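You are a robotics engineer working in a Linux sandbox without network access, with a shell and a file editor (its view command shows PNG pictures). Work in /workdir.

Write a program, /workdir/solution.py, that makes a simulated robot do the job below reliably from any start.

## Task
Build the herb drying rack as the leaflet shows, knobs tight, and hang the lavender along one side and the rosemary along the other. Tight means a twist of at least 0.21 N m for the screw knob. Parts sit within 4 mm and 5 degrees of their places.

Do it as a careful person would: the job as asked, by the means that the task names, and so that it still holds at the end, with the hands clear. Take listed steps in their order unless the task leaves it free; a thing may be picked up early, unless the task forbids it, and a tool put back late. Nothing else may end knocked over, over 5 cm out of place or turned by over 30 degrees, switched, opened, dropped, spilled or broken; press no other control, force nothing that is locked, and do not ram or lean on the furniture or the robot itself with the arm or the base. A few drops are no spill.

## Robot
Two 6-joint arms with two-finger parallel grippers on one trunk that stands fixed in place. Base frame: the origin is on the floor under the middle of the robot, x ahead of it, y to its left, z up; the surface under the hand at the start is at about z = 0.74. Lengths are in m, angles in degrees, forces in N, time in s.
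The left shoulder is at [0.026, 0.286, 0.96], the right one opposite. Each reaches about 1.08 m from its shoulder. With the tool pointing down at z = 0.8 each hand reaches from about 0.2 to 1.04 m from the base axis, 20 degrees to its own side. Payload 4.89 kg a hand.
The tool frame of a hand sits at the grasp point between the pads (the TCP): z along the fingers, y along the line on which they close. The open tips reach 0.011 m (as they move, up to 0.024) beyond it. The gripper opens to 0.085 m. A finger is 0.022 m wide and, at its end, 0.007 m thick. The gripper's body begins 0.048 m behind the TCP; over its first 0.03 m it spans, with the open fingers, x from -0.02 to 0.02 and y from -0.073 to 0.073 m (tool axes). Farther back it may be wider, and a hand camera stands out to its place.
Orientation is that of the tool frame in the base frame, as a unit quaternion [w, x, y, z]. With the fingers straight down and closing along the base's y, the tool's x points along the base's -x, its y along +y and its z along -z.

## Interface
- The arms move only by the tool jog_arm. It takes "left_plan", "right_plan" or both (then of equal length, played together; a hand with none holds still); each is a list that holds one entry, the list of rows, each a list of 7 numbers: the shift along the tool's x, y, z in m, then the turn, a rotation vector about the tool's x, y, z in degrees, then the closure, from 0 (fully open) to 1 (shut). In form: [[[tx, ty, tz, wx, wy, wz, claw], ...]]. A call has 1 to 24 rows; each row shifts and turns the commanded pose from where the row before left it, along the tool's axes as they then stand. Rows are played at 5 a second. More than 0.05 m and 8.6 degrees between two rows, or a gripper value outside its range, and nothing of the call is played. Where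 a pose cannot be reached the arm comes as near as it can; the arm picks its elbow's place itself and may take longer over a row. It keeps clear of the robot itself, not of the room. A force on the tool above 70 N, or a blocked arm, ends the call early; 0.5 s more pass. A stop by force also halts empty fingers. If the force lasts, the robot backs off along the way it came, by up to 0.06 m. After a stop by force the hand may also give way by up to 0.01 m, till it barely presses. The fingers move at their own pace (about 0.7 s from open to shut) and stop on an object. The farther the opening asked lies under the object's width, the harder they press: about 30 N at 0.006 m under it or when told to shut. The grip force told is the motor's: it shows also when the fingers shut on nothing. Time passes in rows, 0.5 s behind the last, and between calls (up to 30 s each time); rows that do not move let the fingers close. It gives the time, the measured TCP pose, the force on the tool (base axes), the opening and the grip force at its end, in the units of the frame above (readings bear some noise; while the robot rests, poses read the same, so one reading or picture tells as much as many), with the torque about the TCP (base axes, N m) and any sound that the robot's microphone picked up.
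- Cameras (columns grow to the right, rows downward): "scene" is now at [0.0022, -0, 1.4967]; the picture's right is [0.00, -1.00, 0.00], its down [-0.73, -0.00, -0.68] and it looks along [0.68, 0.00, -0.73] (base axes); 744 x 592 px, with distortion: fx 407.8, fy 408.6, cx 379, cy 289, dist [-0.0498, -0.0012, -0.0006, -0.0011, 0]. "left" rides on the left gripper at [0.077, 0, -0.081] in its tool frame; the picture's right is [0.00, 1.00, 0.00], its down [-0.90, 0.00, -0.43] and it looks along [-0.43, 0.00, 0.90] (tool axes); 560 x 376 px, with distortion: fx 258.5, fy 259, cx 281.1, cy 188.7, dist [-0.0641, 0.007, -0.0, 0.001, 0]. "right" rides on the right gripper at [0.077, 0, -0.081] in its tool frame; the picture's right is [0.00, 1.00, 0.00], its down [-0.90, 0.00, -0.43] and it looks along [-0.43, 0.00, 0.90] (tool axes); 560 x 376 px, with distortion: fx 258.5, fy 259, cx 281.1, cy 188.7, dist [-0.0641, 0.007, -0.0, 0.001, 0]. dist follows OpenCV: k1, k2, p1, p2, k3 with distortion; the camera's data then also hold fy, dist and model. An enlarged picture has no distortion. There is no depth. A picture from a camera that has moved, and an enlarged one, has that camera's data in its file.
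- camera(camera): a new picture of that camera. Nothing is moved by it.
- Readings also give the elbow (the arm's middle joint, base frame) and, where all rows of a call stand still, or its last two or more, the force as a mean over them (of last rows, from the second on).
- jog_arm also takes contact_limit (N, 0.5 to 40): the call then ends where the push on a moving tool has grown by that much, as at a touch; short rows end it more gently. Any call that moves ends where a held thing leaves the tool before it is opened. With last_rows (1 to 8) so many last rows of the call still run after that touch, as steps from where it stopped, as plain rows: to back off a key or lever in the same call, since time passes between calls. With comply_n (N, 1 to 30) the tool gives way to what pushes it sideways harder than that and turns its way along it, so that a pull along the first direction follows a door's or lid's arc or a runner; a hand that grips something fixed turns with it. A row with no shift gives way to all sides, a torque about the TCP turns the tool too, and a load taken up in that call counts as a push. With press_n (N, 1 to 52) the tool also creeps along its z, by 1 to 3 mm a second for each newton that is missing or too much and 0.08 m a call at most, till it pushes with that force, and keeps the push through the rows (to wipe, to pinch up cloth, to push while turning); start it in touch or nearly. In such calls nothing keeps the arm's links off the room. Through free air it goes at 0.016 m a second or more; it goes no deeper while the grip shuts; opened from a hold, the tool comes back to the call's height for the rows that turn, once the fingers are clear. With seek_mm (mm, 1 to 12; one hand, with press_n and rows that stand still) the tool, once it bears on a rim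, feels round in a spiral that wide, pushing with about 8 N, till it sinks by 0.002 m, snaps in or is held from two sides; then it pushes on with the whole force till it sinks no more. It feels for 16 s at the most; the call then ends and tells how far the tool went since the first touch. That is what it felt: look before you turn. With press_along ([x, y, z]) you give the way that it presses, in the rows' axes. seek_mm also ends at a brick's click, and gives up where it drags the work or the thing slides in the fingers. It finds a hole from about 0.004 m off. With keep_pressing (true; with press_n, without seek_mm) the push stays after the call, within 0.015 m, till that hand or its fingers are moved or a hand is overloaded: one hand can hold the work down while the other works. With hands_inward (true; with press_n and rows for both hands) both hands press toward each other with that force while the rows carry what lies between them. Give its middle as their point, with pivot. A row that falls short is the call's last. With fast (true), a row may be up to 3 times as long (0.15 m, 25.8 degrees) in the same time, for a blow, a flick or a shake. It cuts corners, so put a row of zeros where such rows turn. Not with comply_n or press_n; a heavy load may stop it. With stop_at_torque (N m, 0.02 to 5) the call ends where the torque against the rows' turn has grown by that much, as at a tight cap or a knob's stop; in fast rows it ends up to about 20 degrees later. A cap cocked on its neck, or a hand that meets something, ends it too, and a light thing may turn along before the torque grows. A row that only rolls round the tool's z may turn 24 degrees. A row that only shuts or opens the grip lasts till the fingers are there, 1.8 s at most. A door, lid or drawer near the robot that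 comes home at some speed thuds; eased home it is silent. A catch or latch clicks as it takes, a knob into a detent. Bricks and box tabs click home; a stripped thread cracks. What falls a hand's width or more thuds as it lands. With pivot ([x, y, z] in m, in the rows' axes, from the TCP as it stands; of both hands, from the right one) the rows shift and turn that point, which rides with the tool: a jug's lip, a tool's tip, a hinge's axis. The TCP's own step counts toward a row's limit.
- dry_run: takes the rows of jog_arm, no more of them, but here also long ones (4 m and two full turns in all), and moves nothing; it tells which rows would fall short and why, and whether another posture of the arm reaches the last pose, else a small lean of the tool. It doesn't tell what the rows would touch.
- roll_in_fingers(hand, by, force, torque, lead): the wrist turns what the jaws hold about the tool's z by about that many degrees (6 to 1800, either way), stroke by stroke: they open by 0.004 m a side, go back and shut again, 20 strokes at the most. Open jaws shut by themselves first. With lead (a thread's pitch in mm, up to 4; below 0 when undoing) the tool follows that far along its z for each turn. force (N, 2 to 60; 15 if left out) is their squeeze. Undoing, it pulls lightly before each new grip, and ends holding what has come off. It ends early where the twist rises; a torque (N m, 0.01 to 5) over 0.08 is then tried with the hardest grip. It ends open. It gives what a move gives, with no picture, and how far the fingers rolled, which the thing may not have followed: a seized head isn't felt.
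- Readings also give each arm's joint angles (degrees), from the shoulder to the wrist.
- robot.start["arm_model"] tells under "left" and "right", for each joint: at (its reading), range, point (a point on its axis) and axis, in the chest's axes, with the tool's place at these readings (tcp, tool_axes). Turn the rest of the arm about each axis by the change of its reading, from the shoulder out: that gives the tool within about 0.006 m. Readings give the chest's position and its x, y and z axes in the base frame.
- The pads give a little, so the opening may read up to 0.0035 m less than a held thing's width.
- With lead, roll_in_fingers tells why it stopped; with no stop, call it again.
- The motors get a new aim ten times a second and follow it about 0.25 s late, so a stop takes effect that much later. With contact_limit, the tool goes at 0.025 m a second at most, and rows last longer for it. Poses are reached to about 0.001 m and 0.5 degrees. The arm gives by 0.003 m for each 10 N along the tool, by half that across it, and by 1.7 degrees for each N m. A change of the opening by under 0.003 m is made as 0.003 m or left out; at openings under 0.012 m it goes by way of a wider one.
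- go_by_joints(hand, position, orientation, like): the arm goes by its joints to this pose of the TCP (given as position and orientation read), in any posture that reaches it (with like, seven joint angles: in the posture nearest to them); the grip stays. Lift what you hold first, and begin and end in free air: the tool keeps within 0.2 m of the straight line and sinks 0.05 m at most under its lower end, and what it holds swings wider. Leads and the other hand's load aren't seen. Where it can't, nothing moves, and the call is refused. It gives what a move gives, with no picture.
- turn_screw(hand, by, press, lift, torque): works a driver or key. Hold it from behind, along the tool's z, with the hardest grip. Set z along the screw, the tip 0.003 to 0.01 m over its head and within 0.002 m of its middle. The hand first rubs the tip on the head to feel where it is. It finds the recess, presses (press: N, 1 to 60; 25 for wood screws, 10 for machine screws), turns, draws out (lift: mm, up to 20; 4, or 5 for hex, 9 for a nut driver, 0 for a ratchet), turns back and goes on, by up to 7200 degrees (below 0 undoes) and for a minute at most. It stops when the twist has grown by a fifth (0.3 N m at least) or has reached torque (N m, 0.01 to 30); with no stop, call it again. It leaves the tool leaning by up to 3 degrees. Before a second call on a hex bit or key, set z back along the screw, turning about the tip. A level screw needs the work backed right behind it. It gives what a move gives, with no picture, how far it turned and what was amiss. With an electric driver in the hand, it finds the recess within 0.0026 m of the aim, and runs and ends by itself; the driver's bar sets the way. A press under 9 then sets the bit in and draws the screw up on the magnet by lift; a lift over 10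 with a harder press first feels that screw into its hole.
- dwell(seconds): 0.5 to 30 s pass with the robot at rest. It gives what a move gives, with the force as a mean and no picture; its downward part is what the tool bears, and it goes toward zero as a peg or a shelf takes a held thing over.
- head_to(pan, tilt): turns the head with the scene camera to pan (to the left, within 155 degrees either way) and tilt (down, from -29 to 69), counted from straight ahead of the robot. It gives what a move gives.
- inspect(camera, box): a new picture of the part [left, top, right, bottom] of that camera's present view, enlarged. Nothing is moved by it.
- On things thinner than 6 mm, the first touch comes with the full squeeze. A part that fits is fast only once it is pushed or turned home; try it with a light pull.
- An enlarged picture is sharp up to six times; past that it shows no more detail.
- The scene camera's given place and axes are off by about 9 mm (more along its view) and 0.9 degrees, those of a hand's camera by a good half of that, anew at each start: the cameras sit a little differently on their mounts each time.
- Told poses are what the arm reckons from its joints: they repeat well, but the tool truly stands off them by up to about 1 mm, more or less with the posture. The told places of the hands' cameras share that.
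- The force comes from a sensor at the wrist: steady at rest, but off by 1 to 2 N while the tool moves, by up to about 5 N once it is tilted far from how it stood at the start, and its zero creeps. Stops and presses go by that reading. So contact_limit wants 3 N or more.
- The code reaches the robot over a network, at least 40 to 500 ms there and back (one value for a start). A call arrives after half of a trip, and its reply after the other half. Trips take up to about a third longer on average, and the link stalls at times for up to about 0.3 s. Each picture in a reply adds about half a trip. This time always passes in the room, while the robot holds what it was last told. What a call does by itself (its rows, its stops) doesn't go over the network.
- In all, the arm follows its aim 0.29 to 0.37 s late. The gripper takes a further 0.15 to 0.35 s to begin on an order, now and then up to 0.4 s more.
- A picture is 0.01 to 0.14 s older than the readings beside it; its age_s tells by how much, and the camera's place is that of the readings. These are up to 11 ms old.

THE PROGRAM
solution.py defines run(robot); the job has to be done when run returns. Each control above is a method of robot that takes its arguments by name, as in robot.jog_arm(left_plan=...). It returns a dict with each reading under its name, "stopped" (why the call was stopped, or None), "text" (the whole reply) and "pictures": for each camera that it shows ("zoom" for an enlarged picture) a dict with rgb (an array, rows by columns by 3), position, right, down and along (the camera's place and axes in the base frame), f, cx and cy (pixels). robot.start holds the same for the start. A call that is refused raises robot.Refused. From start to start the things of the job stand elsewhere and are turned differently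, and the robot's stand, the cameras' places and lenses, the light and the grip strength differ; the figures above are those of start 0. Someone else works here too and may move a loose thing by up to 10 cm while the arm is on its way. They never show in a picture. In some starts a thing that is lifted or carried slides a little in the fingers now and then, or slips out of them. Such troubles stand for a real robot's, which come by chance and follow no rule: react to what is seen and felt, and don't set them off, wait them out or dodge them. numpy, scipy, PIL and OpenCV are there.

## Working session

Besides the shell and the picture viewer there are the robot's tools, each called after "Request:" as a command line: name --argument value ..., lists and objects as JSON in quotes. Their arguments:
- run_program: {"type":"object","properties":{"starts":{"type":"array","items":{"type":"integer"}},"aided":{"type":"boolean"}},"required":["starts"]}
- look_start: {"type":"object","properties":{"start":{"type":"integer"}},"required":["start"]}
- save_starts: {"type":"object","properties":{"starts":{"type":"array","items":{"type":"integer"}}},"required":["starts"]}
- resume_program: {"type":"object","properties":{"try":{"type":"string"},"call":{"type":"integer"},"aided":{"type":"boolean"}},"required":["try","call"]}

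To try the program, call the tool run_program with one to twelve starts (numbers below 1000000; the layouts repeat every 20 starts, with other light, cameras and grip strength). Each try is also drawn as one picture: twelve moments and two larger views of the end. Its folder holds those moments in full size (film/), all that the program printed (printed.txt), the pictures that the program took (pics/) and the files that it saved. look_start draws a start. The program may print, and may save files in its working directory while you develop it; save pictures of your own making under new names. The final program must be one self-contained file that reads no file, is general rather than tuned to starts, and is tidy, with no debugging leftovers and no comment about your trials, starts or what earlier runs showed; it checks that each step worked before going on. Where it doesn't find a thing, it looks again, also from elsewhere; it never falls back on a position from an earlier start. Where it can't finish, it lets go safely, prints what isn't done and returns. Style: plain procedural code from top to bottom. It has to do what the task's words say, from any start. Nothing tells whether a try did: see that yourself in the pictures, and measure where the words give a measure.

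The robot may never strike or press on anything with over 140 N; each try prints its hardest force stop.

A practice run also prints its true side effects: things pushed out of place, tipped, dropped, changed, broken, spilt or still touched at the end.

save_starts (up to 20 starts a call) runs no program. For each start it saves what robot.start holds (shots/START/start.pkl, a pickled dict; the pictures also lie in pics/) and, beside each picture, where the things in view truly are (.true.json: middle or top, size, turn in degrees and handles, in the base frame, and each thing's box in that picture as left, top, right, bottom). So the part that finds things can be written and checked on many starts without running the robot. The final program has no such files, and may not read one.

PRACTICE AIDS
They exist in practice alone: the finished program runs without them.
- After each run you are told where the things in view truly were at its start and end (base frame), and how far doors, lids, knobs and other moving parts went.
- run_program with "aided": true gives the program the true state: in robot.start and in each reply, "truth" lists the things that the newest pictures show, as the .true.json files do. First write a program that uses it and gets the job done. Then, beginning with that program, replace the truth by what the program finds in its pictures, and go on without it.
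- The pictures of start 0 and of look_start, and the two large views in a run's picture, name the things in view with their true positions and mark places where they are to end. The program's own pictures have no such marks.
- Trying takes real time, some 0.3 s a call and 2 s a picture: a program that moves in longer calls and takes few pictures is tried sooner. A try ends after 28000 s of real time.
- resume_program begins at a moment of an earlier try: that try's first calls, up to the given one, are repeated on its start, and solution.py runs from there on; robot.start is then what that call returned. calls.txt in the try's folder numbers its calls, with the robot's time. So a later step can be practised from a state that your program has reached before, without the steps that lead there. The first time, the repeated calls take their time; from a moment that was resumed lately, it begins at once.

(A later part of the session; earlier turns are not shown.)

```bash
cd /workdir; sed -n 1,520p src/e_steps.py
```

```text
def outline_of(kind):
    return {"base": base_outline, "dish": dish_outline, "post": post_outline, "rail": rail_outline,
            "knob": knob_outline, "lying post": lying_post_outline, "lying knob": fallen_knob_outline,
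            UPTURNED: fallen_knob_outline, STANDING: collar_outline}.get(kind, bunch_outline)


def resting(kind, x, y, yaw, floor):
    """The pose of a part that rests on a support at the height floor."""
    if kind in HERBS:
        return np.array([x, y, floor + COLLAR_RADIUS]), turn([0, 0, yaw]) @ turn([0, -93, 0])
    middle, half = EXTENTS[kind]
    if kind == "lying knob":
        return chain(flat(x, y, floor + half[0], yaw), (((BOSS_HEIGHT - KNOB_HEIGHT) / 2, 0, 0), turn([0, -90, 0])))
    return flat(x, y, floor + half[2] - middle[2], fold(yaw, 180, -30))


def over_base(place, margin=0.0):
    return (np.abs(within(S["base"], place)) < np.array(BASE_SIZE) / 2 + margin)[:2].all()


def worth(kind, score, x, y, yaw):
    """A find's score; more for a part of the rack on the tray.

    None for what lies far in front of the tray or behind it, and for a knob whose colour may be that of the base.
    """
    pose, half = S["tray"]
    place = within(pose, [x, y, 0])
    if "knob" in kind and over_base([x, y, 0], 0.005):
        return 0
    on_tray = kind in WIDTHS and kind not in HERBS and (np.abs(place) < half)[:2].all()
    behind = 0.1 if kind == "lying post" and place[1] > -half[1] else 0.025
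    return score * (1 + on_tray) * (-half[0] - 0.06 < x - pose[0][0] < half[0] + behind)


def spot(pic, kind, low, high, least=0.0):
    """The rough poses of the parts of a kind that the picture shows, the likeliest first.

    A dish or a post that was lost may also lie on the base.
    """
    floor = support_under(kind)
    found = [(floor, *entry) for entry in search(pic, kind, low, high, floor)]
    if kind in ("dish", "lying post") and S["dropped"]:
        top = S["base"][0][2]
        found += [(top, *entry) for entry in search(pic, kind, low, high, top)]
        found = [entry for entry in found if over_base([*entry[2:4], top]) == (entry[0] == top)]
    found = sorted((entry for entry in found if worth(kind, *entry[1:])), key=lambda entry: -worth(kind, *entry[1:]))
    log("spot", kind, [np.round(f[1:], 3).tolist() for f in found[:6]])  #DBG
    return [resting(kind, x, y, yaw, floor) for floor, score, x, y, yaw in found if score > least]


def survey():
    """A picture of the whole table from the scene camera."""
    park(*HANDS)
    return look("scene", corners((0.7, 0.05, S["table"]), (0.27, 0.6, 0)))


def find_tray(pic):
    """The pose and the half sizes of the blue tray of parts; its x points away from the robot."""
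    grid = plan_grid(TABLE_LOW, TABLE_HIGH)
    blue = cv2.morphologyEx(np.uint8(plan_view(pic, "blue", grid, S["table"]) > 0.6), cv2.MORPH_OPEN, np.ones((2, 2)))
    shapes = cv2.findContours(cv2.dilate(blue, np.ones((7, 7))), cv2.RETR_EXTERNAL, cv2.CHAIN_APPROX_SIMPLE)[0]
    if not shapes or max(map(cv2.contourArea, shapes)) * CELL ** 2 < 0.03:
        raise Trouble("the tray of parts is not in sight")
    box = cv2.boxPoints(cv2.minAreaRect(max(shapes, key=cv2.contourArea)))[:, ::-1] * CELL + grid[0, 0]
    pose = flat(*box.mean(0), 0, fold(np.degrees(np.arctan2(*(box[1] - box[0])[::-1])), 90))
    return pose, np.abs(within(pose, np.c_[box, np.zeros(4)])).max(0) - 3 * CELL


def support_under(kind):
    return S["table"] + TRAY_FLOOR * (kind != "base")


def note_parts(pic, kinds):
    for kind in kinds:
        S["seen"][kind] = spot(pic, kind, TABLE_LOW, TABLE_HIGH)[:6]


def viewpoint(target, yaw, height, back):
    """A tool pose at a height over the target, and back from it so that the camera comes more nearly over it."""
    axes = down(yaw)
    return target - back * axes[:, 0] + height * UP, axes


def look_from_above(view, height, points=None):
    """A picture by the left hand from this view.  From afar the hand comes at the height over the table."""
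    near = gap(tool("left")[0], view[0]) < 0.07
    travel("left", view, min(height, view[0][2] - S["table"]) if near else max(height, 0.27))
    return look("left", points)


def grasp_yaw(kind, part):
    if kind in LYING.values():
        return fold(yaw_of(part[1]) + 180, 360)
    return fold(yaw_of(part[1]), 90) if kind == "post" else fold(yaw_of(part[1]), 180, -30)


def other_side(kind):
    """The pose of a part's underside in the part's frame, and the other way round."""
    return 2 * np.array(EXTENTS[kind][0]), turn([180, 0, 0])


def nearer(pic, pose, rise):
    """The pose moved toward the camera till it lies that much higher."""
    sight = pose[0] - pic["pose"][0]
    return pose[0] + rise * sight / sight[2], pose[1]


def tumbled(pic, kind, rough):
    """Poses that a long part may have after a fall: shifted, propped on other things, the rail also upside down."""
    shifts, rolls = ([0], (0, 12, -12, 25, -25)) if kind == "dish" else (np.linspace(-0.03, 0.03, 7), [0])
    levels = [(0, [0]), (0.012, (0, 6, -6)), (0.026, (0, 7, -7, 14, -14))]
    if rough[0][2] > S["table"] + 0.04:
        levels = [(0, (0, 5, -5)), (0.014, (0, 7, -7)), (-0.012, (0, 9, -9, 17, -17))]
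    poses = [pose for level, tilts in levels
             for pose in around(nearer(pic, rough, level), shifts, [0], [0], rolls, tilts)]
    return poses + [chain(pose, other_side(kind)) for pose in poses if kind == "rail"]


def measure(pic, kind, rough):
    """The exact pose of a resting part from its rough one, or None where its edges are not there.

    The part may also lie on another one, and so be nearer to the camera.
    """
    starts = [nearer(pic, rough, level) for level in (0, 0.012, 0.026)]
    tilt = 1.5 if kind in ("dish", "rail") else 0.3
    spreads = [0.005, 0.005, 0.002, tilt, tilt, 0.01 if kind == "knob" else 3]
    if kind in HERBS:
        spreads = [0.002, 0.003, 0.004, 3, 1, 0.01]
    elif kind == "post":
        starts = around(rough, [0], [0], [0], [0], [0], (0, 15, -15, 30, -30, 45))
    elif kind == "base":
        starts = around(rough, np.arange(-3, 4) * 0.009, (0, -0.012, 0.012))
    elif kind == STANDING:
        starts = around(rough, *[(0, -0.009, 0.009, -0.018, 0.018)] * 2)
        spreads = [0.003, 0.003, 0.002, 0.01, 0.01, 0.01]
    elif kind == "lying knob":
        foot = at(rough, (BOSS_HEIGHT - KNOB_HEIGHT) / 2 * UP) - EXTENTS[kind][1][0] * UP
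        starts = [resting(kind, *foot[:2], yaw, foot[2]) for yaw in range(0, 360, 20)] + [(foot, down(0))]
        spreads = [0.003, 0.004, 0.003, 8, 2, 0.01]
    part, support = fit_part([pic], outline_of(kind), starts, spreads)
    if support < 0.85 and (kind == "lying post" or kind in ("dish", "rail") and S["dropped"]):
        spreads = [0.003, 0.003, 0.003, 8 if kind == "rail" else 3, 2, 2]
        part, support = fit_part([pic], outline_of(kind), [part] + tumbled(pic, kind, rough), spreads)
        if kind == "rail":
            by_slots = np.arange(-1, 2) * (SLOTS_AT[1] - SLOTS_AT[0])
            part, support = fit_part([pic], rail_outline, around(part, by_slots, [0], [0], (0, 12, -12)), spreads)
    return part if support > {"base": 0.64, "post": 0.64, "dish": 0.82}.get(kind, 0.72) else None


def look_closely(hand, kind, guess):
    """Goes over a guessed pose and follows the part there till it is in plain view.  Gives its pose, or None."""
    height, back = {"base": (0.23, 0.0), "dish": (0.08, 0.04), "post": (0.07, 0.03), "rail": (0.13, 0.02),
                    "knob": (0.06, 0.05), "lying knob": (0.06, 0.04), "lying post": (0.12, 0.0),
                    STANDING: (0.07, 0.05)}.get(kind, (0.1, 0.0))
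    for _ in range(3):
        yaw = grasp_yaw(kind, guess)
        view = leaned(hand, viewpoint(guess[0], np.clip(yaw, -WRIST_YAW, WRIST_YAW), height, back))
        while clearance(view, opening(hand)) < 0.012:
            view = leaned(hand, raised(view, 0.02))
        for other in HANDS:
            if other != hand and gap(tool(other)[0], view[0]) < 0.2:
                park(other)
        travel(hand, view, 0.27 if gap(tool(hand)[0], guess[0]) > 0.08 or clearance(tool(hand), OPEN) < 0.06 else 0)
        pic = S["view"] = look(hand)
        roughs = [guess]
        if kind == "post" or guess[0][2] < S["table"] + 0.1:
            roughs = spot(pic, kind, guess[0] - 0.13, guess[0] + 0.13, LEAST_SCORES[kind])[:5]
        roughs = sorted(roughs, key=lambda rough: gap(rough[0], guess[0])) + [guess] * (kind in ("base", "rail"))
        part = next(filter(None, (measure(pic, kind, rough) for rough in roughs)), None)
        if part is None:
            return None
        if gap(part[0], guess[0]) < 0.02 and (kind == "knob" or abs(fold(grasp_yaw(kind, part) - yaw, 360)) < 20):
            break
        guess = part
    return part


def locate(hand, kind):
    """Finds a loose part: where one was seen, else by a new look over the table, else by flying over it."""
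    for stage in range(6):
        if stage == 1:
            note_parts(survey(), [kind])
        elif stage > 1:
            flyer, across = (("left", 0.3), ("left", 0.55), ("right", -0.2), ("right", -0.5))[stage - 2]
            park(*(other for other in HANDS if other != flyer))
            place = np.array([S["tray"][0][0][0] + 0.04, across, S["table"] + 0.33])
            travel(flyer, (place, down(-90 if flyer == "left" else 90)), 0.3)
            note_parts(look(flyer), [kind])
            if flyer != hand:
                park(flyer)
        for _ in range(min(3, len(S["seen"][kind]))):
            guess = S["seen"][kind].pop(0)
            part = gap(guess[0], SHOULDERS[hand]) < 0.96 and look_closely(hand, kind, guess)
            if part:
                S["seen"][kind] = [part] + [other for other in S["seen"][kind] if gap(other[0], part[0]) > 0.025]
                return part
    raise Missing(f"no loose {kind} can be found within reach")


# ------------------------------------------------------------------------------------------------------- getting ready

def begin(robot):
    lens = robot.start["pictures"]
    S.clear()
    S.update(robot=robot, reply=robot.start, lens=lens, scene=pose_of(lens["scene"]), table=TABLE, base=None,
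             gentle=np.mean(GENTLE_OPENINGS), aim={}, claw={}, held={}, placed={}, spare=None, home=None,
             knocks=0, dropped=False, seen={kind: [] for kind in [*EXTENTS, STANDING]},
             bias={hand: (np.zeros(3), np.eye(3)) for hand in HANDS},
             error={camera: np.zeros(6) for camera in lens},
             grey={camera: grey_point(lens[camera]) for camera in lens})
    for hand in HANDS:
        S["aim"][hand] = tool(hand)
        set_opening(hand, 0.04)


def calibrate_on_pads(hand):
    """Finds how the hand's camera sits on its mount from its view of the finger pads.  Gives that picture."""
    for _ in range(3):
        outline = at(tool(hand), pad_outline(opening(hand)))
        pic = look(hand, outline.reshape(-1, 1, 3) + corners((0, 0, 0), 0.006))
        outline, fits = at(pic["tool"], pad_outline(pic["opening"])), []
        for start in np.c_[np.mgrid[-1:2, -1:2, -1:2].reshape(3, -1).T * [0.005, 0.005, 0.007], np.zeros((27, 3))]:
            change, support, merit = fit_edges([pic], lambda v: [(outline, nudged(pic["told"], start + v))],
                                               [0.002, 0.002, 0.003, 0.4, 0.4, 0.4], past_fingers=False)
            fits.append((merit, support, start + change))
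        _, support, error = max(fits, key=lambda fit: fit[0])
        log("pads", hand, round(support, 2), (error * [1e3, 1e3, 1e3, 1, 1, 1]).round(2))  #DBG
        if support > 0.8:
            S["error"][hand] = error
            return pic
        move(hand, (S["aim"][hand][0], turn([0, 0, -40]) @ S["aim"][hand][1]))
    raise Trouble(f"the {hand} camera does not show the finger pads clearly")


def calibrate_on_base(pads, base):
    """Refines the left camera's error and the base's pose from two opposite views.  Sets the table's height."""
    views = []
    for yaw in (55, -95):
        travel("left", viewpoint(base[0], yaw, 0.23, 0.0), 0.26)
        views.append(look("left", at(base, corners((0, 0, 0), (0.18, 0.085, 0)))))
    S["error"]["left"], S["base"] = agree_on(pads, views, flat(*base[0], yaw_of(base[1])))
    S["table"] = S["base"][0][2] - BASE_SIZE[2]


def agree_on(pads, views, base):
    """The camera's error and the base's pose with which the picture of the pads and the views of the base agree."""
    pics, spreads = [pads] + views, np.array(MOUNT_SPREADS + [0.004, 0.004, 0.004, 1])
    outlines = [pad_outline(pads["opening"])] + [base_outline(within(base, view["pose"][0])) for view in views]
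    alone = [pads["tool"]] + [fit_part([view], base_outline, around(base, (0, -0.004, 0.004), [0]),
                                       [0.003, 0.003, 0.002, 0.3, 0.3, 1])[0] for view in views]
    targets = [project(pic, at(pose, outline), nudged(pic["told"], S["error"]["left"]))
               for pic, pose, outline in zip(pics, alone, outlines)]

    def moved(v):
        return nudged(base, np.r_[v[6:9], 0, 0, v[9]])

    def model(v):
        return [(at(pads["tool"] if pic is pads else moved(v), outline), nudged(pic["told"], v[:6]))
                for pic, outline in zip(pics, outlines)]

    def misses(shares):
        return np.concatenate([0.5 * (project(pic, *shape) - target).ravel()
                               for pic, shape, target in zip(pics, model(shares * spreads), targets)] + [shares])

    first = least_squares(misses, np.zeros(10)).x * spreads
    change, support, _ = fit_edges(pics, lambda v: model(first + v), spreads / 4, past_fingers=False)
    log("cal", ((first + change)[:6] * [1e3, 1e3, 1e3, 1, 1, 1]).round(2), round(support, 2), (1e3 * moved(first + change)[0]).round(1))  #DBG
    if support < 0.7:
        raise Trouble("the views of the base do not agree")
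    return (first + change)[:6], moved(first + change)


def get_ready():
    """Looks the table over, calibrates the cameras and notes where the parts are."""
    pic = survey()
    S["tray"] = find_tray(pic)
    note_parts(pic, ["base"])
    calibrate_on_pads("right")
    pads = calibrate_on_pads("left")
    calibrate_on_base(pads, locate("left", "base"))
    starts = around(S["base"], (0, -0.018, 0.018), (0, -0.018, 0.018))
    seen, support = fit_part([pic], base_outline, starts, [0.007, 0.007, 0.003, 0.3, 0.3, 0.7])
    if support > 0.7:
        S["error"]["scene"][:3] += (S["base"][0] - seen[0]) @ pic["pose"][1]
        pic["pose"] = nudged(pic["told"], S["error"]["scene"])
        S["tray"] = find_tray(pic)
    note_parts(pic, STEPS)


def farthest_reach(base):
    """How far from the left shoulder the work on a rack with this base goes."""
    places = at(base, [(s * x, t * y, 0) for s in (-1, 1) for t in (-1, 1) for x, y in ((SOCKET_AT, 0), (0.08, 0.05))])
    return max(gap(place, SHOULDERS["left"]) for place in places)


def room_around(base):
    """The least distances from the base to the tray of parts, to the herbs' tray and to the trays' front."""
    tray, half = S["tray"]
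    rim = at(base, frame((0, 0, 0), BASE_SIZE[0] / 2, BASE_SIZE[1] / 2, 30, 12, 0)[:, 0])
    herbs = [at(bunch, -z * UP) for kind in HERBS for bunch in S["seen"][kind][:4] for z in (0, 0.07, BUNCH_LENGTH)]
    on_tray = within(tray, rim)[:, :2]
    return np.array([(np.abs(on_tray) - half[:2]).max(1).min(),
                     min([np.linalg.norm(rim[:, :2] - herb[:2], axis=1).min() - 0.045 for herb in herbs], default=1.0),
                     on_tray[:, 0].min() + half[0]])


def bring_base_near():
    """Where the rack would stand beyond the left arm's reach, pulls the base nearer by the rib between its recesses."""
    def moved(change):
        return base[0] + [change[0], change[1], 0], turn([0, 0, change[2]]) @ base[1]

    def cost(change):
        beyond = max(0, farthest_reach(moved(change)) - RACK_REACH + 0.02)
        return np.hypot(*change[:2]) + abs(change[2]) / 300 + 5 * beyond

    base = S["base"]
    if farthest_reach(base) < RACK_REACH:
        return
    least = np.minimum(room_around(base) - 0.001, [0.025, 0.015, 0.0])
    changes = np.mgrid[-0.2:0.001:0.01, -0.04:0.2:0.01, -20:21:10].reshape(3, -1).T
    change = next(change for change in sorted(changes, key=cost)
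                  if all((room_around(moved(share * change)) > least).all() for share in (0.5, 1)))
    log("shift", change, farthest_reach(base), farthest_reach(moved(change)), room_around(base), room_around(moved(change)))  #DBG
    if farthest_reach(base) < farthest_reach(moved(change)) + 0.005:
        return
    rib = base[0] + (tip_reach(0.02) - RECESS_DEPTH) * UP, down(fold(yaw_of(base[1]) + 90, 180))
    travel("left", raised(rib, 0.012), 0.26, width=0.02)
    feel("left", raised(rib, -0.004), step=0.003)
    if abs(tool("left")[0][2] - rib[0][2]) < 0.0035:
        move("left", raised(tool("left"), 0.0012))
        if 0.004 < grip("left", 0) < 0.012:
            hold = chain(inverse(S["aim"]["left"]), base)
            feel("left", chain(moved(change), inverse(hold)), limit=18)
            base = chain(tool("left"), hold)
        grip("left", 0.025)
    S["seen"]["base"] = [flat(*base[0], yaw_of(base[1]))]
    find_base()


def find_base():
    """Finds the base anew, by the rail once that hides it.  What is mounted on it has gone along with it."""
    old = S["base"]
    rail, support, was = inspect_rail(0) if ("rail", 0) in S["placed"] else (None, 0, None)
    if support > 0.6:
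        found = chain(rail, chain(inverse(was), old))
    else:
        S["seen"]["base"].append(old)
        found = locate("left", "base")
    S["base"] = flat(*found[0][:2], old[0][2], fold(yaw_of(found[1]), 180, yaw_of(old[1])))
    S["placed"] = {key: chain(S["base"], chain(inverse(old), part)) for key, part in S["placed"].items()}


# ------------------------------------------------------------------------------------------------ taking and holding

def holding(hand):
    """Whether the hand still has what it took."""
    return hand in S["held"] and opening(hand) > S["held"][hand]["least"] and squeeze(hand) > 2


def shut_on(hand, kind, free_push):
    """Shuts the fingers.  Shuts them anew where they squeeze a bunch amiss, or where their tips bear on something."""
    wide = S["claw"][hand]
    for last in (False, False, True):
        asked = S["gentle"]
        grip(hand, asked * (kind in HERBS))
        bearing = push(hand) > free_push + 3 and not S["held"]
        if kind in HERBS and not S["held"] and not bearing and squeeze(hand) > 2:
            S["gentle"] = np.clip(asked + (squeeze(hand) - GENTLE_FORCE) / JAW_STIFFNESS, *GENTLE_OPENINGS)
        if last or not (bearing or S["gentle"] > asked + 0.0005):
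            return opening(hand)
        grip(hand, OPEN * (1 - wide))
        if bearing:
            move(hand, drawn_back(tool(hand), 0.001))


def close_on(hand, kind, part, grasp, margin, outline):
    """Takes a part by a grasp that is given in the part's frame; herbs only gently.

    The part is measured once more on the way in.  With the view before, that gives its place in all directions.
    """
    width, lead = WIDTHS[kind], 0.045 if kind == "post" else 0.028
    before, height = drawn_back(chain(part, grasp), lead), S["aim"][hand][0][2] - S["table"]
    way = poses_between(S["aim"][hand], at_height(before, S["table"] + height), 0.01)
    clear = all(clearance(pose, width + 2 * margin) > 0 for pose in way)
    travel(hand, before, 0 if S["held"] else height if clear else max(height, 0.27), width=width + 2 * margin)
    size = 0.012 + np.minimum(EXTENTS[kind][1], [1, 1, 0.03])
    pics = [S["view"], look(hand, at(part, corners((0, 0, -0.01), size)))]
    spreads = {bunch_outline: [0.0013, 0.003, 0.003, 1.5, 1.5, 0.01],
               collar_outline: [0.003, 0.003, 0.001, 0.01, 0.01, 0.01],
               knob_outline: [0.003, 0.003, 0.003, 0.01, 0.01, 0.01],
               lying_post_outline: [0.003, 0.003, 0.004, 0.5, 1.5, 2],
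               fallen_knob_outline: [0.002, 0.003, 0.002, 3, 1, 0.01]}.get(outline, [0.003, 0.003, 0.003, 0.3, 0.3, 2])
    part, support = fit_part(pics, outline, [part], spreads)
    if support < 0.35:
        raise Trouble(f"the {kind} is no longer where it was seen")
    grasp, free_push = chain(part, grasp), push(hand)
    if feel(hand, drawn_back(grasp, lead - 0.005), grasp):
        if np.linalg.norm(tool(hand)[0] - grasp[0]) > (0.012 if kind == "lying post" else 0.004):
            move(hand, before)
            raise Trouble(f"the fingers met something on their way to the {kind}")
    least = width - (0.0033 if kind in HERBS else 0.0045)
    if not (least < shut_on(hand, kind, free_push) < width + 0.003 and squeeze(hand) > 2):
        grip(hand, width + 2 * margin)
        move(hand, before)
        raise Trouble(f"the fingers did not shut on the {kind}")
    place, axes = chain(inverse(tool(hand)), part)
    inside = place * [1, 0, 1], axes
    S["held"][hand] = {"kind": kind, "pose": inside, "taken": inside, "least": least, "from": part}
    S["seen"][kind] = [other for other in S["seen"][kind] if np.linalg.norm(other[0] - part[0]) > 0.025]


def let_go(hand, margin=0.005):
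    grip(hand, WIDTHS[S["held"].pop(hand)["kind"]] + 2 * margin)


def along_rim(part):
    """The yaw at which the fingers shut along the tray's rim, where the part lies near that."""
    tray, half = S["tray"]
    to_end, to_side = np.abs(half - np.abs(within(tray, part[0])))[:2]
    return yaw_of(tray[1]) - 90 * (to_side < min(to_end, 0.035))


def crowded(knob):
    """Whether the last view shows another part where the fingers would come down beside a knob that is so turned."""
    spots = at(knob, [(x, s * y, -0.005) for x in (-0.011, 0, 0.011) for y in (0.02, 0.025) for s in (-1, 1)])
    pic = S["view"]
    return sum(sample(colour_map(pic, name), project(pic, spots)[None]).sum() for name in ("brown", "wood")) > 0.7


def squared(kind, part):
    """A part's pose, turned to suit the wrist; level, unless the part clearly leans."""
    if kind in ("dish", "rail", "lying post") and lean_of(part[1]) > 2.5:
        return chain(part, flat(0, 0, 0, 180 * (abs(fold(yaw_of(part[1]), 360, -30)) > 90)))
    return flat(*part[0], yaw_of(part[1]) if kind in HERBS else grasp_yaw(kind, part))


def take_from_above(kind, part, attempt=0):
    """The left hand takes a part that stands upright or lies on its face.  Later attempts vary the grasp."""
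    if kind == "dish" and S["dropped"]:
        part = part if reach_into(part) else chain(part, other_side(kind))
        move("left", drawn_back(tool("left"), 0.04))
    side = other_side(kind) if part[1][2, 2] < 0 else flat(0, 0, 0, 0)
    face, spins, leans, alongs = squared(kind, chain(part, side)), (0, 180), (0,), (0,)
    if kind == "post":
        spins = (0, -90, 90, 180)
    elif kind == "knob":
        face = flat(*face[0], along_rim(part) + (0, 90, 45, -45)[attempt % 4])
        spins = sorted((0, 45, -45, 90, -90, 135, -135, 180),
                       key=lambda spin: crowded(chain(face, flat(0, 0, 0, spin))))
    elif kind in HERBS:
        spins, leans = (0,), (0, 8, -8, 16, -16) if ("rail", 0) in S["placed"] else (0,)
    else:
        wish = 0.02 * (0, 1, -1)[attempt % 3] * (1 + attempt // 2 * (kind != "dish"))
        shares = np.linspace(-1, part[1][2, 2] > 0, 5) if kind == "dish" else np.linspace(-1, 1, 13)
        alongs = sorted(shares * (EXTENTS[kind][1][0] - 0.014), key=lambda along: abs(along - wish))
    choices = [(chain(face, flat(0, 0, 0, spin)),
                drawn_back(((along, 0, -DEPTHS[kind]), turn([0, lean, 0]) @ down(0)), tip_reach(WIDTHS[kind])))
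               for along in alongs for lean in leans for spin in spins]
    choices = [choice for choice in choices if abs(yaw_of(chain(*choice)[1])) < WRIST_YAW]
    rooms = [min(clearance(pose, WIDTHS[kind] + 0.01), 0.002 if reachable("left", pose) else -0.003)
             for pose in (chain(*choice) for choice in choices)]
    if max(rooms) < -0.004:
        raise Trouble(f"there is no room for the hand around the {kind}")
    face, grasp = choices[np.argmax(rooms)]
    outline = collar_outline if kind in HERBS else outline_of(kind)
    close_on("left", kind, chain(face, side), chain(side, grasp), 0.009 if kind == "post" else 0.0045, outline)


def reach_into(dish):
    """Lowers the fingers into a dish.  Tells whether they got in, which they do not where it is upside down."""
    inside = chain(squared("dish", dish), ((tip_reach(0.02) - 0.011) * UP, down(0)))
    travel("left", drawn_back(inside, 0.025), 0.06, width=0.02)
    return not feel("left", inside)


def shift_dish(dish, way):
    """Pushes a dish a little sideways from inside, to make room for the fingers beside it."""
    if reach_into(dish):
        feel("left", nudged(S["aim"]["left"], np.array([0, 0.025 * way, 0, 0, 0, 0])), limit=5.0)
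    move("left", raised(tool("left"), 0.03))


def held_out(height, yaw):
    """The right hand's pose for giving something to the left hand."""
    tray, half = S["tray"]
    return np.array([tray[0][0] - half[0] + 0.12, -0.2, S["table"] + height]), turn([45, 0, 0]) @ down(yaw)


def take_over(kind):
    """The left hand takes a part by its top out of the right hand, at right angles to that hand."""
    if not holding("right"):
        raise Trouble(f"the {kind} slipped out of the fingers")
    part, outline, margin = held_part("right"), outline_of(kind), 0.009 if kind == "post" else 0.006
    view, size, spreads = (0.08, 0.0), np.add(EXTENTS[kind][1], 0.02), [0.002, 0.002, 0.003, 1, 2, 1]
    if kind not in ("dish", "rail"):
        part = part[0], turn([-45, 0, 0])
    starts = around(part, [0], [0], (0, -0.006, -0.012))
    if kind in HERBS:
        outline, view, size, spreads = collar_outline, (0.045, 0.065), 0.028, [0.002, 0.003, 0.0005, 0.01, 0.01, 0.01]
        starts = around(part, [0], (0, -0.006, 0.006), [-0.0015])
    travel("left", chain(part, viewpoint(0 * UP, 0, *view)), 0.33, width=WIDTHS[kind] + 0.02)
    S["view"] = look("left", at(part, corners((0, 0, 0), size)))
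    part, support = fit_part([S["view"]], outline, starts, spreads)
    if support < 0.55:
        raise Trouble(f"the {kind} is not as it should be in the right hand")
    close_on("left", kind, part, ((tip_reach(WIDTHS[kind]) - DEPTHS[kind]) * UP, down(0)), margin, outline)
    inside = S["held"]["left"]["pose"][0], down(0)
    S["held"]["left"].update(pose=inside, taken=inside)
    let_go("right", 0.006)
    move("right", drawn_back(S["aim"]["right"], 0.12))


def take_bunch(kind):
    """The right hand lifts a bunch by the lower end of its collar and holds it out; the left takes the upper end."""
    lower_end = np.array([tip_reach(WIDTHS[kind]) - 0.0072, 0, -0.023]), ACROSS
    bunch = locate("right", kind)
    if clearance(chain(bunch, lower_end), 0.032) < 0:
        raise Missing(f"there is no room for the right hand around the {kind}")
    close_on("right", kind, bunch, lower_end, 0.006, bunch_outline)
```

```bash
cd /workdir; sed -n 521,1063p src/e_steps.py
```

```text
    move("right", leaned("right", raised(S["aim"]["right"], 0.07)))
    travel("right", held_out(0.28, 90), 0.2)
    take_over(kind)


def pass_upturned(kind):
    """The right hand takes hold of the freer end of an upturned part that the left hand holds."""
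    held, width, half = S["held"]["left"], WIDTHS[kind], EXTENTS[kind][1]
    if inverse(held["pose"])[0][0] > 0.01:
        held["pose"] = chain(held["pose"], flat(0, 0, 0, 180))
    by_end = np.array([half[0] - 0.028 + tip_reach(width), 0, -half[2]]), ACROSS
    carry(chain(held_out(0.44, -90), inverse(by_end)), 0.33)
    grasp = chain(held_part(), by_end)
    travel("right", drawn_back(grasp, 0.045), 0.47, width=OPEN)
    if feel("right", grasp) or not width - 0.0045 < grip("right", 0) < width + 0.003:
        grip("right", OPEN)
        move("right", drawn_back(grasp, 0.1))
        raise Trouble(f"the right hand did not get hold of the {kind}")
    S["held"]["right"] = {**held, "pose": inverse(by_end)}


def pass_post():
    """The right hand looks which end of the post in the left hand has the stud, and grips its other two sides."""
    def look_past_fingers(points=None):
        pic = look("right", points)
        pic["held"] = covered(pic, [at(tool("left"), corners((0, 0, -0.01), (0.013, 0.025, 0.036)))])
        return pic

    half = POST_SIDE / 2
    carry(chain((held_out(0.33, 0)[0], turn([-45, 0, 0]) @ down(0)), S["held"]["left"]["pose"]), 0.33)
    post = chain(held_part(), ((0, -half, -half), turn([90, 0, 0])))
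    travel("right", chain(post, viewpoint(0 * UP, 0, 0.13, 0.0)), 0.4, width=0.06)
    S["view"] = look_past_fingers()
    starts = around(post, np.linspace(-0.03, 0.03, 7), np.arange(-1, 4) * 0.007)
    post, support = fit_part([S["view"]], lying_post_outline, starts, [0.004, 0.003, 0.0007, 0.5, 0.3, 3])
    if support < 0.55:
        raise Trouble("the post is not as it should be in the left hand")
    ends = [(np.array([s * POST_LENGTH / 2, 0, -half]), turn([0, s * 90, 0])) for s in (-1, 1)]
    studs = [fit_part([look_past_fingers(at(top, corners(0.012 * UP, 0.025)))], stud_outline,
                      around(top, [0], [0], np.linspace(-0.012, 0.012, 9)), [0.0015, 0.0015, 0.002] + [0.01] * 3)[1]
             for top in (chain(post, end) for end in ends)]
    if max(studs) < max(0.65, min(studs) + 0.15):
        raise Trouble("it is not plain which end of the post has the stud")
    top, taken = ends[np.argmax(studs)], within(post, tool("left")[0])[0]
    along = max(at(top, np.outer((-0.075, -0.11, -0.16), UP))[:, 0], key=lambda x: min(abs(x - taken), 0.045))
    grasp = np.array([along, 0, tip_reach(POST_SIDE) - POST_SIDE]), down(0)
    move("right", drawn_back(chain(post, grasp), 0.1))
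    close_on("right", "lying post", post, grasp, 0.008, lying_post_outline)
    S["held"]["right"].update(kind="post", pose=chain(S["held"]["right"]["pose"], top))


def regrasp(kind):
    """Gets a part that the left hand holds the wrong way upright into that hand, by way of the right one."""
    if "left" in S["held"]:
        pass_post() if kind == "post" else pass_upturned(kind)
        let_go("left", 0.008)
        move("left", drawn_back(tool("left"), 0.19))
    yaw = 90 if S["held"]["right"]["pose"][1][0, 2] < 0 else -90
    move("right", (tool("right")[0], held_out(0, yaw)[1]))
    take_over(kind)
    park("right")


def standing_room(kind):
    """Where a part is stood up, turned so that a level hand can come to it along the part's x.

    A knob is too low for that hand, so it is stood on the rail, between two slots.
    """
    if kind != "knob":
        place = S["spare"] + UP * (POST_LENGTH if kind == "post" else BUNCH_LENGTH)
        return flat(*place, np.degrees(np.arctan2(*(SHOULDERS["left"] - place)[1::-1])) - 40)
    rail = S["placed"]["rail", 0]
    x, y, _ = within(rail, SHOULDERS["left"])
    side, slant = np.sign(y), np.clip(np.degrees(np.arctan2(x, abs(y))), -25, 25)
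    place = at(rail, (side * np.mean(SLOTS_AT[1:3]), side * 0.012, KNOB_HEIGHT))
    return flat(*place, yaw_of(rail[1]) + side * (90 - slant))


def stand_up(kind):
    """Takes a part that lies on its side, swings the hand up till the part is upright, and sets it down.

    A knob that stands on its head is first laid on its side, and a part that lies the wrong way round for the wrist is
    first turned.  Tells whether the part now stands.
    """
    name, goal, becomes = LYING[kind], standing_room(kind), STANDING if kind in HERBS else kind
    part = locate("left", name)
    tips, leans, spin = np.array([-0.005, 0, -0.007]), (12, 0, 24, 36), 0
    yaw = grasp_yaw(name, part)
    if part[1][2, 2] < -0.7:
        becomes, name, tips, leans = name, UPTURNED, (BOSS_HEIGHT - KNOB_HEIGHT + 0.001) * UP, (-90,)
        goal = resting(becomes, *goal[0][:2], yaw_of(goal[1]), goal[0][2] - KNOB_HEIGHT)
    elif abs(yaw) > WRIST_YAW:
        swing = turn([0, 0, np.sign(yaw) * (WRIST_YAW - 8) - yaw])
        becomes, goal, spin = name, (part[0], swing @ part[1]), 180
    grasps = [drawn_back((tips, turn([0, -lean, 0]) @ ACROSS @ turn([0, 0, spin])), tip_reach(WIDTHS[name]))
              for lean in leans]
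    grasp = next((grasp for grasp in grasps if clearance(chain(part, grasp), WIDTHS[name] + 0.01) > 0
                  and reachable("left", chain(part, grasp))), None)
    if grasp is None:
        raise Missing(f"there is no room for the hand around the {name}")
    close_on("left", name, part, grasp, 0.004, outline_of(name))
    carry(raised(goal, 0.02), 0.41)
    feel("left", holder_of(raised(goal, -0.008)), limit=3.0)
    let_go("left")
    stands = becomes != LYING[kind]
    S["seen"][becomes].insert(0, flat(*goal[0], 0) if stands else goal)
    back = drawn_back(tool("left"), 0.05)
    move("left", back, at_height(back, S["table"] + 0.36))
    return stands


def holder_of(goal, hand="left"):
    """The pose of the tool that puts its part at the goal."""
    return chain(goal, inverse(S["held"][hand]["pose"]))


def held_part(hand="left"):
    return chain(tool(hand), S["held"][hand]["pose"])


def holds_upright():
    held = S["held"].get("left")
    return bool(held) and held["kind"] != "lying post" and held["pose"][1][2, 2] < -0.8


def carry(goal, height):
    check_grip()
    travel("left", holder_of(goal), height)
    check_grip()


def check_grip():
    if not holding("left"):
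        raise Trouble("the part slipped out of the fingers")


def check_hold(pic):
    """Measures how the part now sits in the left hand, where it may have slid or swung, and what it hides."""
    held = S["held"]["left"]
    kind, was = held["kind"], chain(pic["tool"], held["taken"])
    outline = held_post_outline if kind == "post" else outline_of(kind)
    swings, shift, swing = ((0, 6, -6), 0.001, 1.5) if kind in LONG else ([0], 0.0005, 0.01)
    starts = around(was, [0], [0], np.arange(0, -DEPTHS[kind], -0.004), [0], swings)
    part, support = fit_part([pic], outline, starts, [shift, 0.0004, 0.0015, 0.3, swing, 0.3])
    box = corners(*EXTENTS[kind])
    if support > 0.55:
        slight = kind == "dish" and np.abs(at(part, box) - at(was, box)).max() < 0.0022
        held["pose"] = held["taken"] if slight else chain(inverse(pic["tool"]), part)
    part = chain(pic["tool"], held["pose"])
    pic["held"] = covered(pic, [at(part, outline(within(part, pic["pose"][0]))[:, 0])])


def check_base(pic):
    """The base's pose, measured past the held part."""
    base, support = fit_part([pic], base_outline, [S["base"]], lying(0.003, 0.5))
    if support < 0.6:
        raise Trouble("the base is not where it was")
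    return base


def set_down(goal, above):
    """Lowers the held part to above its goal, lines it up, and goes on till it touches.  Gives how high it then is."""
    pose, foot = holder_of(goal), -POST_LENGTH * UP * (S["held"]["left"]["kind"] == "post")
    if not feel("left", raised(pose, above)):
        for _ in range(4):
            move("left", raised(pose, above))
            miss = (at(goal, foot) - at(held_part(), foot)) * [1, 1, 0]
            log("miss", (1e3 * miss).round(1))  #DBG
            if np.linalg.norm(miss) < 0.0006:
                break
            pose = pose[0] + 0.6 * miss, pose[1]
        feel("left", raised(S["aim"]["left"], LOWEST - above), limit=3.0)
    check_grip()
    log("set_down", (1e3 * (at(held_part(), foot) - at(goal, foot))).round(1))  #DBG
    return tool("left")[0][2] - pose[0][2]


def insert(seat, shown, rim, entered, look_from):
    """Lowers the held part into its seat.  Where it lands on the rim instead, lifts it, looks again and tries anew.

    seat(picture) gives the goal; shown are the points to look at; rim, entered and look_from are heights over the goal.
    """
    kind = S["held"]["left"]["kind"]
    for x, y in ((0, 0), (0, 0), (1, 0), (-1, 0), (0, 1), (0, -1)):
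        whole = at(chain(tool("left"), S["held"]["left"]["taken"]), 1.1 * corners(*EXTENTS[kind]))
        pic = look("left", None if shown is None else np.r_[shown, whole])
        check_hold(pic)
        goal = seat(pic)
        height = set_down((at(goal, (0.0012 * x, 0.0012 * y, 0)), goal[1]), rim + 0.005)
        if kind == "knob" and height >= entered:
            play({"left": [[0.0] * 6] * 8}, press_n=4)
            height = held_part()[0][2] - goal[0][2]
        if MISSED < height < entered:
            return goal
        move("left", raised(S["aim"]["left"], look_from - height))
    raise Trouble(f"the {kind} does not go into its seat")


def put_back(hand):
    """Puts what the hand holds where it first was, or else where the first dish was."""
    held, place = S["held"][hand], S["held"][hand]["from"]
    name, upright = held["kind"], hand == "left" and holds_upright()
    if upright and name in ("post", *HERBS):
        place, name = flat(*standing_room(name)[0], 0), STANDING if name in HERBS else name
    elif upright:
        place = S["home"] or place
    elif hand == "right" and name not in HERBS:
        place = raised(held_part(hand), -0.3)
    source = holder_of(place, hand)
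    above = leaned(hand, at_height(source, max(S["aim"][hand][0][2], S["table"] + 0.28)))
    travel(hand, above, 0.41 if hand == "left" else 0.28)
    feel(hand, raised(source, 0.03), step=0.045) or feel(hand, raised(source, -0.003))
    let_go(hand)
    move(hand, leaned(hand, raised(S["aim"][hand], 0.06)))
    S["seen"][name].insert(0, place)


# ---------------------------------------------------------------------------------------------------------- the steps
# For each kind of part, one function puts it in its place, and one looks at that place from above.  The latter gives
# the pose at which the part is seen, the support of that fit, and the pose that it should have.

def recess(base, side):
    return flat(*at(base, (side * RECESS_AT, 0, DISH_SIZE[2] - RECESS_DEPTH)), fold(yaw_of(base[1]), 180, -30))


def set_dish(side):
    carry(raised(recess(S["base"], side), 0.035), 0.26)
    insert(lambda pic: recess(check_base(pic), side), None, RECESS_DEPTH, 0.0027, 0.035)
    let_go("left")


def inspect_dish(side):
    """The empty recess has edges like those of a dish, but it has the base's colour."""
    goal = recess(S["base"], side)
    pic = S["view"] = look_from_above(viewpoint(goal[0], yaw_of(goal[1]), 0.1, 0.02), 0.26)
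    dish, support = fit_part([pic], dish_outline, [goal], [0.003, 0.003, 0.002, 2, 2, 2])
    inside = at(dish, np.insert(patch(0.044, 0.023), 2, -0.007, axis=1))
    brown = sample(colour_map(pic, "glossy brown"), project(pic, inside)[None]).mean()
    return dish, support * (brown < 0.2), goal


def socket(base, side):
    return flat(*at(base, (side * SOCKET_AT, 0, POST_LENGTH - SOCKET_DEPTH)), fold(yaw_of(base[1]), 90))


def set_post(side):
    start, goal = S["aim"]["left"], socket(S["base"], side)
    others = [pose for (kind, _), pose in S["placed"].items() if kind == "post"] or S["seen"]["post"][:1]
    in_the_way = any(gap(place, other[0]) < 0.05 for place in np.linspace(start[0], goal[0], 30) for other in others)
    move("left", leaned("left", raised(start, 0.04)))
    carry(raised(goal, SOCKET_DEPTH + 0.018), 0.41 if in_the_way else 0.27)
    insert(lambda pic: socket(check_base(pic), side), at(goal, corners((0, 0, -0.06), (0.02, 0.02, 0.125))),
           SOCKET_DEPTH - 0.0007, 0.012, SOCKET_DEPTH + 0.018)
    let_go("left", 0.009)


def inspect_post(side):
    goal = socket(S["base"], side)
    S["view"] = look_from_above(viewpoint(goal[0], yaw_of(goal[1]), 0.07, 0.02), 0.26,
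                                at(goal, corners((0, 0, -0.03), (0.02, 0.02, 0.06))))
    return *fit_part([S["view"]], post_outline, [goal], [0.003, 0.003, 0.001, 0.5, 0.5, 2]), goal


def on_studs():
    tips = [at(S["placed"]["post", side], STUD_LENGTH * UP) for side in (-1, 1)]
    yaw = fold(np.degrees(np.arctan2(*(tips[1] - tips[0])[1::-1])), 180, -30)
    return flat(*np.mean(tips, 0) + (RAIL_SIZE[2] - STUD_LENGTH) * UP, yaw)


def set_rail(_):
    carry(raised(on_studs(), 0.045), 0.29)
    insert(lambda pic: on_studs(), None, STUD_LENGTH, 0.007, 0.045)
    let_go("left")


def inspect_rail(_):
    goal = S["placed"].get(("rail", 0)) or on_studs()
    S["view"] = look_from_above(viewpoint(goal[0], fold(yaw_of(goal[1]) + 90, 180), 0.1, 0.0), 0.29)
    starts = around(goal, [0], (0, -0.006, 0.006))
    return *fit_part([S["view"]], rail_outline, starts, [0.003, 0.003, 0.002, 1, 1, 2]), goal


def on_rail(side):
    return flat(*at(S["placed"]["rail", 0], (side * SOCKET_AT, 0, KNOB_HEIGHT)), 0)


def set_knob(side):
    def on_stud(pic):
        rail, support = fit_part([pic], rail_end_outline(side), [S["placed"]["rail", 0]], lying(0.003, 1))
        if support < 0.4:
            raise Trouble("the rail is not where it was")
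        post = flat(*at(rail, (side * SOCKET_AT, 0, -RAIL_SIZE[2])), 0)
        stud, support = fit_part([pic], stud_outline, [post], [0.0007, 0.0007, 0.0001, 0.01, 0.01, 0.01])
        return raised(stud if support > 0.6 else post, RAIL_SIZE[2] + KNOB_HEIGHT)

    goal = on_rail(side)
    if np.linalg.norm(held_part()[0] - goal[0]) > 0.009:
        carry(raised(goal, 0.04), 0.29)
        insert(on_stud, at(goal, corners((0, 0, 0.005), (0.03, 0.035, 0.04))), STUD_LENGTH - RAIL_SIZE[2] + 0.0005,
               0.009, 0.04)
    if not tighten():
        raise Trouble("the knob did not get tight")


def tighten():
    """Rolls the knob in the left hand till it is tight, then rises and unwinds the wrist.  Tells whether it is."""
    S["held"].pop("left")
    wound = S["reply"]["left_joint angles"][-1]
    for _ in range(5):
        S["reply"] = S["robot"].roll_in_fingers(hand="left", by=1800, lead=1.0, torque=KNOB_TORQUE)
        log_move("left", "roll")  #DBG
        if S["reply"]["stopped"]:
            break
    why = S["reply"]["stopped"] or ""
    tight = "torque asked" in why or any(float(twist) > TIGHT_ENOUGH for twist in re.findall(r"([\d.]+) N m", why))
    S["aim"]["left"] = tool("left")
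    set_opening("left", 0.045)
    unwind = (S["reply"]["left_joint angles"][-1] - wound) / 15
    play({"left": [[0, 0, -0.015, 0, 0, 0]] * 2 + [[0, 0, 0, 0, 0, unwind]] * 15 + [[0.0] * 6]})
    return tight


def inspect_knob(side):
    """Also measures the rail anew, which has play till the knobs are tight."""
    rail, support, _ = inspect_rail(0)
    if support > 0.5:
        S["placed"]["rail", 0] = rail
    log("rail on base", (1e3 * within(S["base"], rail[0])).round(1), round(fold(yaw_of(rail[1]) - yaw_of(S["base"][1]), 180), 2))  #DBG
    goal = on_rail(side)
    S["view"] = look_from_above(viewpoint(goal[0], 0, 0.04, 0.0), 0.26, at(goal, corners((0, 0, 0), 0.025)))
    starts = around(goal, [0], [0], (0, 0.005, 0.01))
    return *fit_part([S["view"]], knob_outline, starts, [0.0015, 0.0015, 0.002, 0.01, 0.01, 0.01]), goal


def pocket(rail, which):
    side, slot = which
    place = at(rail, (side * slot, side * POCKET_AT, COLLAR_LENGTH - POCKET_DEPTH))
    return flat(*place, fold(yaw_of(rail[1]) + 90, 180))


def hang(which):
    """Brings the bunch's neck into the slot from the side and lowers the collar into the pocket."""
    def look_at_slot():
        pic = look("left", at(held_part(), corners((0, 0, -0.01), (0.04, 0.05, 0.015))))
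        check_hold(pic)
        seen, support = fit_part([pic], rail_outline, [rail], lying(0.0015, 0.2))
        return pocket(seen if support > 0.45 else rail, which)

    def beside(distance):
        return goal[0] + distance * which[0] * rail[1][:, 1] + 0.0095 * UP, goal[1]

    rail = S["placed"]["rail", 0]
    goal, blocked = pocket(rail, which), False
    if np.linalg.norm(held_part()[0] - goal[0]) < 0.015:
        move("left", holder_of(at_height(held_part(), beside(0)[0][2])))
    else:
        carry(beside(0.04), 0.395 if gap(tool("left")[0], goal[0]) > 0.05 else 0)
        goal = look_at_slot()
        move("left", holder_of(beside(0.026)))
        blocked = feel("left", holder_of(beside(0)), limit=3.0)
    check_grip()
    if blocked or set_down(look_at_slot(), 0.007) < LOWEST + 0.001:
        move("left", holder_of(beside(0.04)))
        raise Trouble("the bunch does not go into its slot")
    let_go("left", 0.004)


def inspect_bunch(which):
    goal = pocket(S["placed"]["rail", 0], which)
    set_opening("left", 0.04)
    pics = [look_from_above(viewpoint(goal[0], yaw_of(goal[1]), 0.05, back), 0.26,
                            at(goal, corners((0, 0, -0.005), (0.025, 0.025, 0.01)))) for back in (0.0, 0.06)]
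    S["view"] = pics[-1]
    starts = around(goal, (0, -0.006, 0.006, -0.012, 0.012))
    return *fit_part(pics, collar_outline, starts, [0.002, 0.002, 0.002, 1, 1, 0.01]), goal


# For each kind: the two functions, and how far off its place and how much tilted the part may be seen.
STEPS = {"dish": (set_dish, inspect_dish, 0.003, 2.0), "post": (set_post, inspect_post, 0.006, 2.5),
         "rail": (set_rail, inspect_rail, 0.005, 2.0), "knob": (set_knob, inspect_knob, 0.004, 3.0),
         **{herb: (hang, inspect_bunch, 0.0028, 8.0) for herb in HERBS}}


# ------------------------------------------------------------------------------------------------------------- the job

def withdraw():
    """After something went wrong: notes where a part was lost, and has the right hand lay back what it holds."""
    for hand in HANDS:
        S["aim"][hand] = tool(hand)
        if hand in S["held"] and not holding(hand):
            kind, lost = S["held"][hand]["kind"], held_part(hand)
            S["seen"][kind].insert(0, resting(kind, *lost[0][:2], yaw_of(lost[1]) + 180, support_under(kind)))
            if kind in HERBS and hand == "left":
                floor = S["table"] + BASE_SIZE[2] * over_base(lost[0])
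                S["seen"][STANDING] = [flat(*lost[0][:2], floor + BUNCH_LENGTH, yaw_of(lost[1]))]
            let_go(hand)
            S["dropped"] = True
    if "right" in S["held"] and S["held"]["right"]["kind"] in HERBS:
        empty_hands()


def empty_hands():
    """Puts down what a hand holds, with the other one out of its way, and takes both away."""
    for hand in HANDS:
        if hand not in S["held"] and np.linalg.norm(tool("left")[0] - tool("right")[0]) < 0.3:
            move(hand, drawn_back(S["aim"][hand], 0.08))
            park(hand)
    for hand in list(S["held"]):
        put_back(hand)
    park(*HANDS)


def fallen_on_base(name):
    """A part that has fallen onto the base, where it may be in the way of the next one, or None."""
    guesses = [guess for guess in spot(survey(), name, TABLE_LOW, TABLE_HIGH, 0.2) if over_base(guess[0], 0.03)]
    return next(filter(None, (look_closely("left", name, guess) for guess in guesses[:2])), None)


def fetch(kind, attempt):
    """Gets a part into the left hand."""
    name = {"dish": "dish", "post": "lying post"}.get(kind)
    fallen = name and S["dropped"] and fallen_on_base(name)
    if fallen:
        return take_from_above(name, fallen, attempt)
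    try:
        if kind not in HERBS:
            part = locate("left", kind)
        else:
            part = S["seen"][STANDING] and look_closely("left", STANDING, S["seen"][STANDING].pop())
            if not part:
                return take_bunch(kind)
            S["seen"][STANDING].append(part)
    except Missing:
        if kind == "post":
            return take_from_above("lying post", locate("left", "lying post"), attempt)
        if kind not in LYING:
            raise
        if not stand_up(kind):
            stand_up(kind)
        raise Trouble(f"the {kind} had to be stood up first")
    if kind == "dish" and attempt in (3, 5, 7):
        shift_dish(part, 1 if attempt == 3 else -1)
        part = locate("left", kind)
    take_from_above(kind, part, attempt)
    S["seen"][STANDING].clear()
    S["home"] = S["home"] or S["held"]["left"]["from"]
    if kind == "dish" and (S["spare"] is None or part[0][0] > S["spare"][0]):
        S["spare"] = np.r_[part[0][:2], support_under(kind)]


def install(kind, which):
    """Fetches a part, puts it in its place and looks at it there, with new attempts where something goes wrong."""
    put, inspect, far, tilted = STEPS[kind]
    looks = failures = 0
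    S.update(home=None, dropped=False)
    for attempt in range(12):
        try:
            log("==", kind, which, attempt, S["reply"]["time"])  #DBG
            withdraw()
            if S["held"] and (failures > 1 or not (holds_upright() or kind in LONG)):
                empty_hands()
                find_base()
                failures = 0
            if not S["held"] and looks:
                part, support, _ = inspect(which)
                looks = looks - 1 if support > 0.5 else 0
                if support > 0.5:
                    take_from_above(kind, part)
                failures = 0
            if not S["held"]:
                fetch(kind, attempt)
            failures += 1
            if not holds_upright():
                regrasp(kind)
            looks = 2
            put(which)
            part, support, goal = inspect(which)
            log("confirm", kind, which, (1e3 * within(goal, part[0])).round(1), turn_between(goal[1], part[1]).round(1), round(support, 2))  #DBG
            if support > 0.5 and np.linalg.norm(part[0] - goal[0]) < far and lean_of(part[1]) < tilted:
                S["placed"][kind, which] = part
                return
            S["seen"][kind].insert(0, resting(kind, *goal[0][:2], yaw_of(goal[1]), support_under(kind)))
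            raise Trouble(f"the {kind} does not sit in its place")
        except Trouble as why:
            print(f"Trying again: {why}.")
            log("TROUBLE", why)  #DBG
    raise Missing(f"a {kind} could not be put in its place")


def repeat(step):
    for _ in range(3):
        try:
            return step()
        except Trouble as why:
            print(f"Trying again: {why}.")
            log("TROUBLE", why)  #DBG
    raise Missing("the base could not be measured and brought within reach")


def build():
    repeat(get_ready)
    for _ in range(3):
        repeat(bring_base_near)
    save_state("ready")  #DBG
    ends = sorted((-1, 1), key=lambda side: -gap(at(S["base"], (side * SOCKET_AT, 0, 0)), SHOULDERS["left"]))
    for kind in ("dish", "post"):
        for side in ends:
            install(kind, side)
        save_state(kind)  #DBG
    install("rail", 0)
    save_state("rail")  #DBG
    for side in (-1, 1):
        install("knob", side)
    save_state("knobs")  #DBG
    hang_herbs()


def hang_herbs():
    rail = S["placed"]["rail", 0]
    far = max((-1, 1), key=lambda side: gap(at(rail, (0, side * 0.05, 0)), SHOULDERS["left"]))
    for kind, side in zip(HERBS, (far, -far)):
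        for slot in SLOTS_AT:
            install(kind, (side, slot))


def finish():
    for _ in range(2):
        try:
            withdraw()
            return empty_hands()
        except (Trouble, Missing, S["robot"].Refused) as why:
            print(f"The hands are not yet free: {why}.")


def run(robot):
    begin(robot)
    try:
        build()
        print("The rack is built and the herbs are hung.")
    except (Trouble, Missing, robot.Refused) as why:
        log("FAILED", why)  #DBG
        print(f"Not finished: {why}.")
    finish()
```

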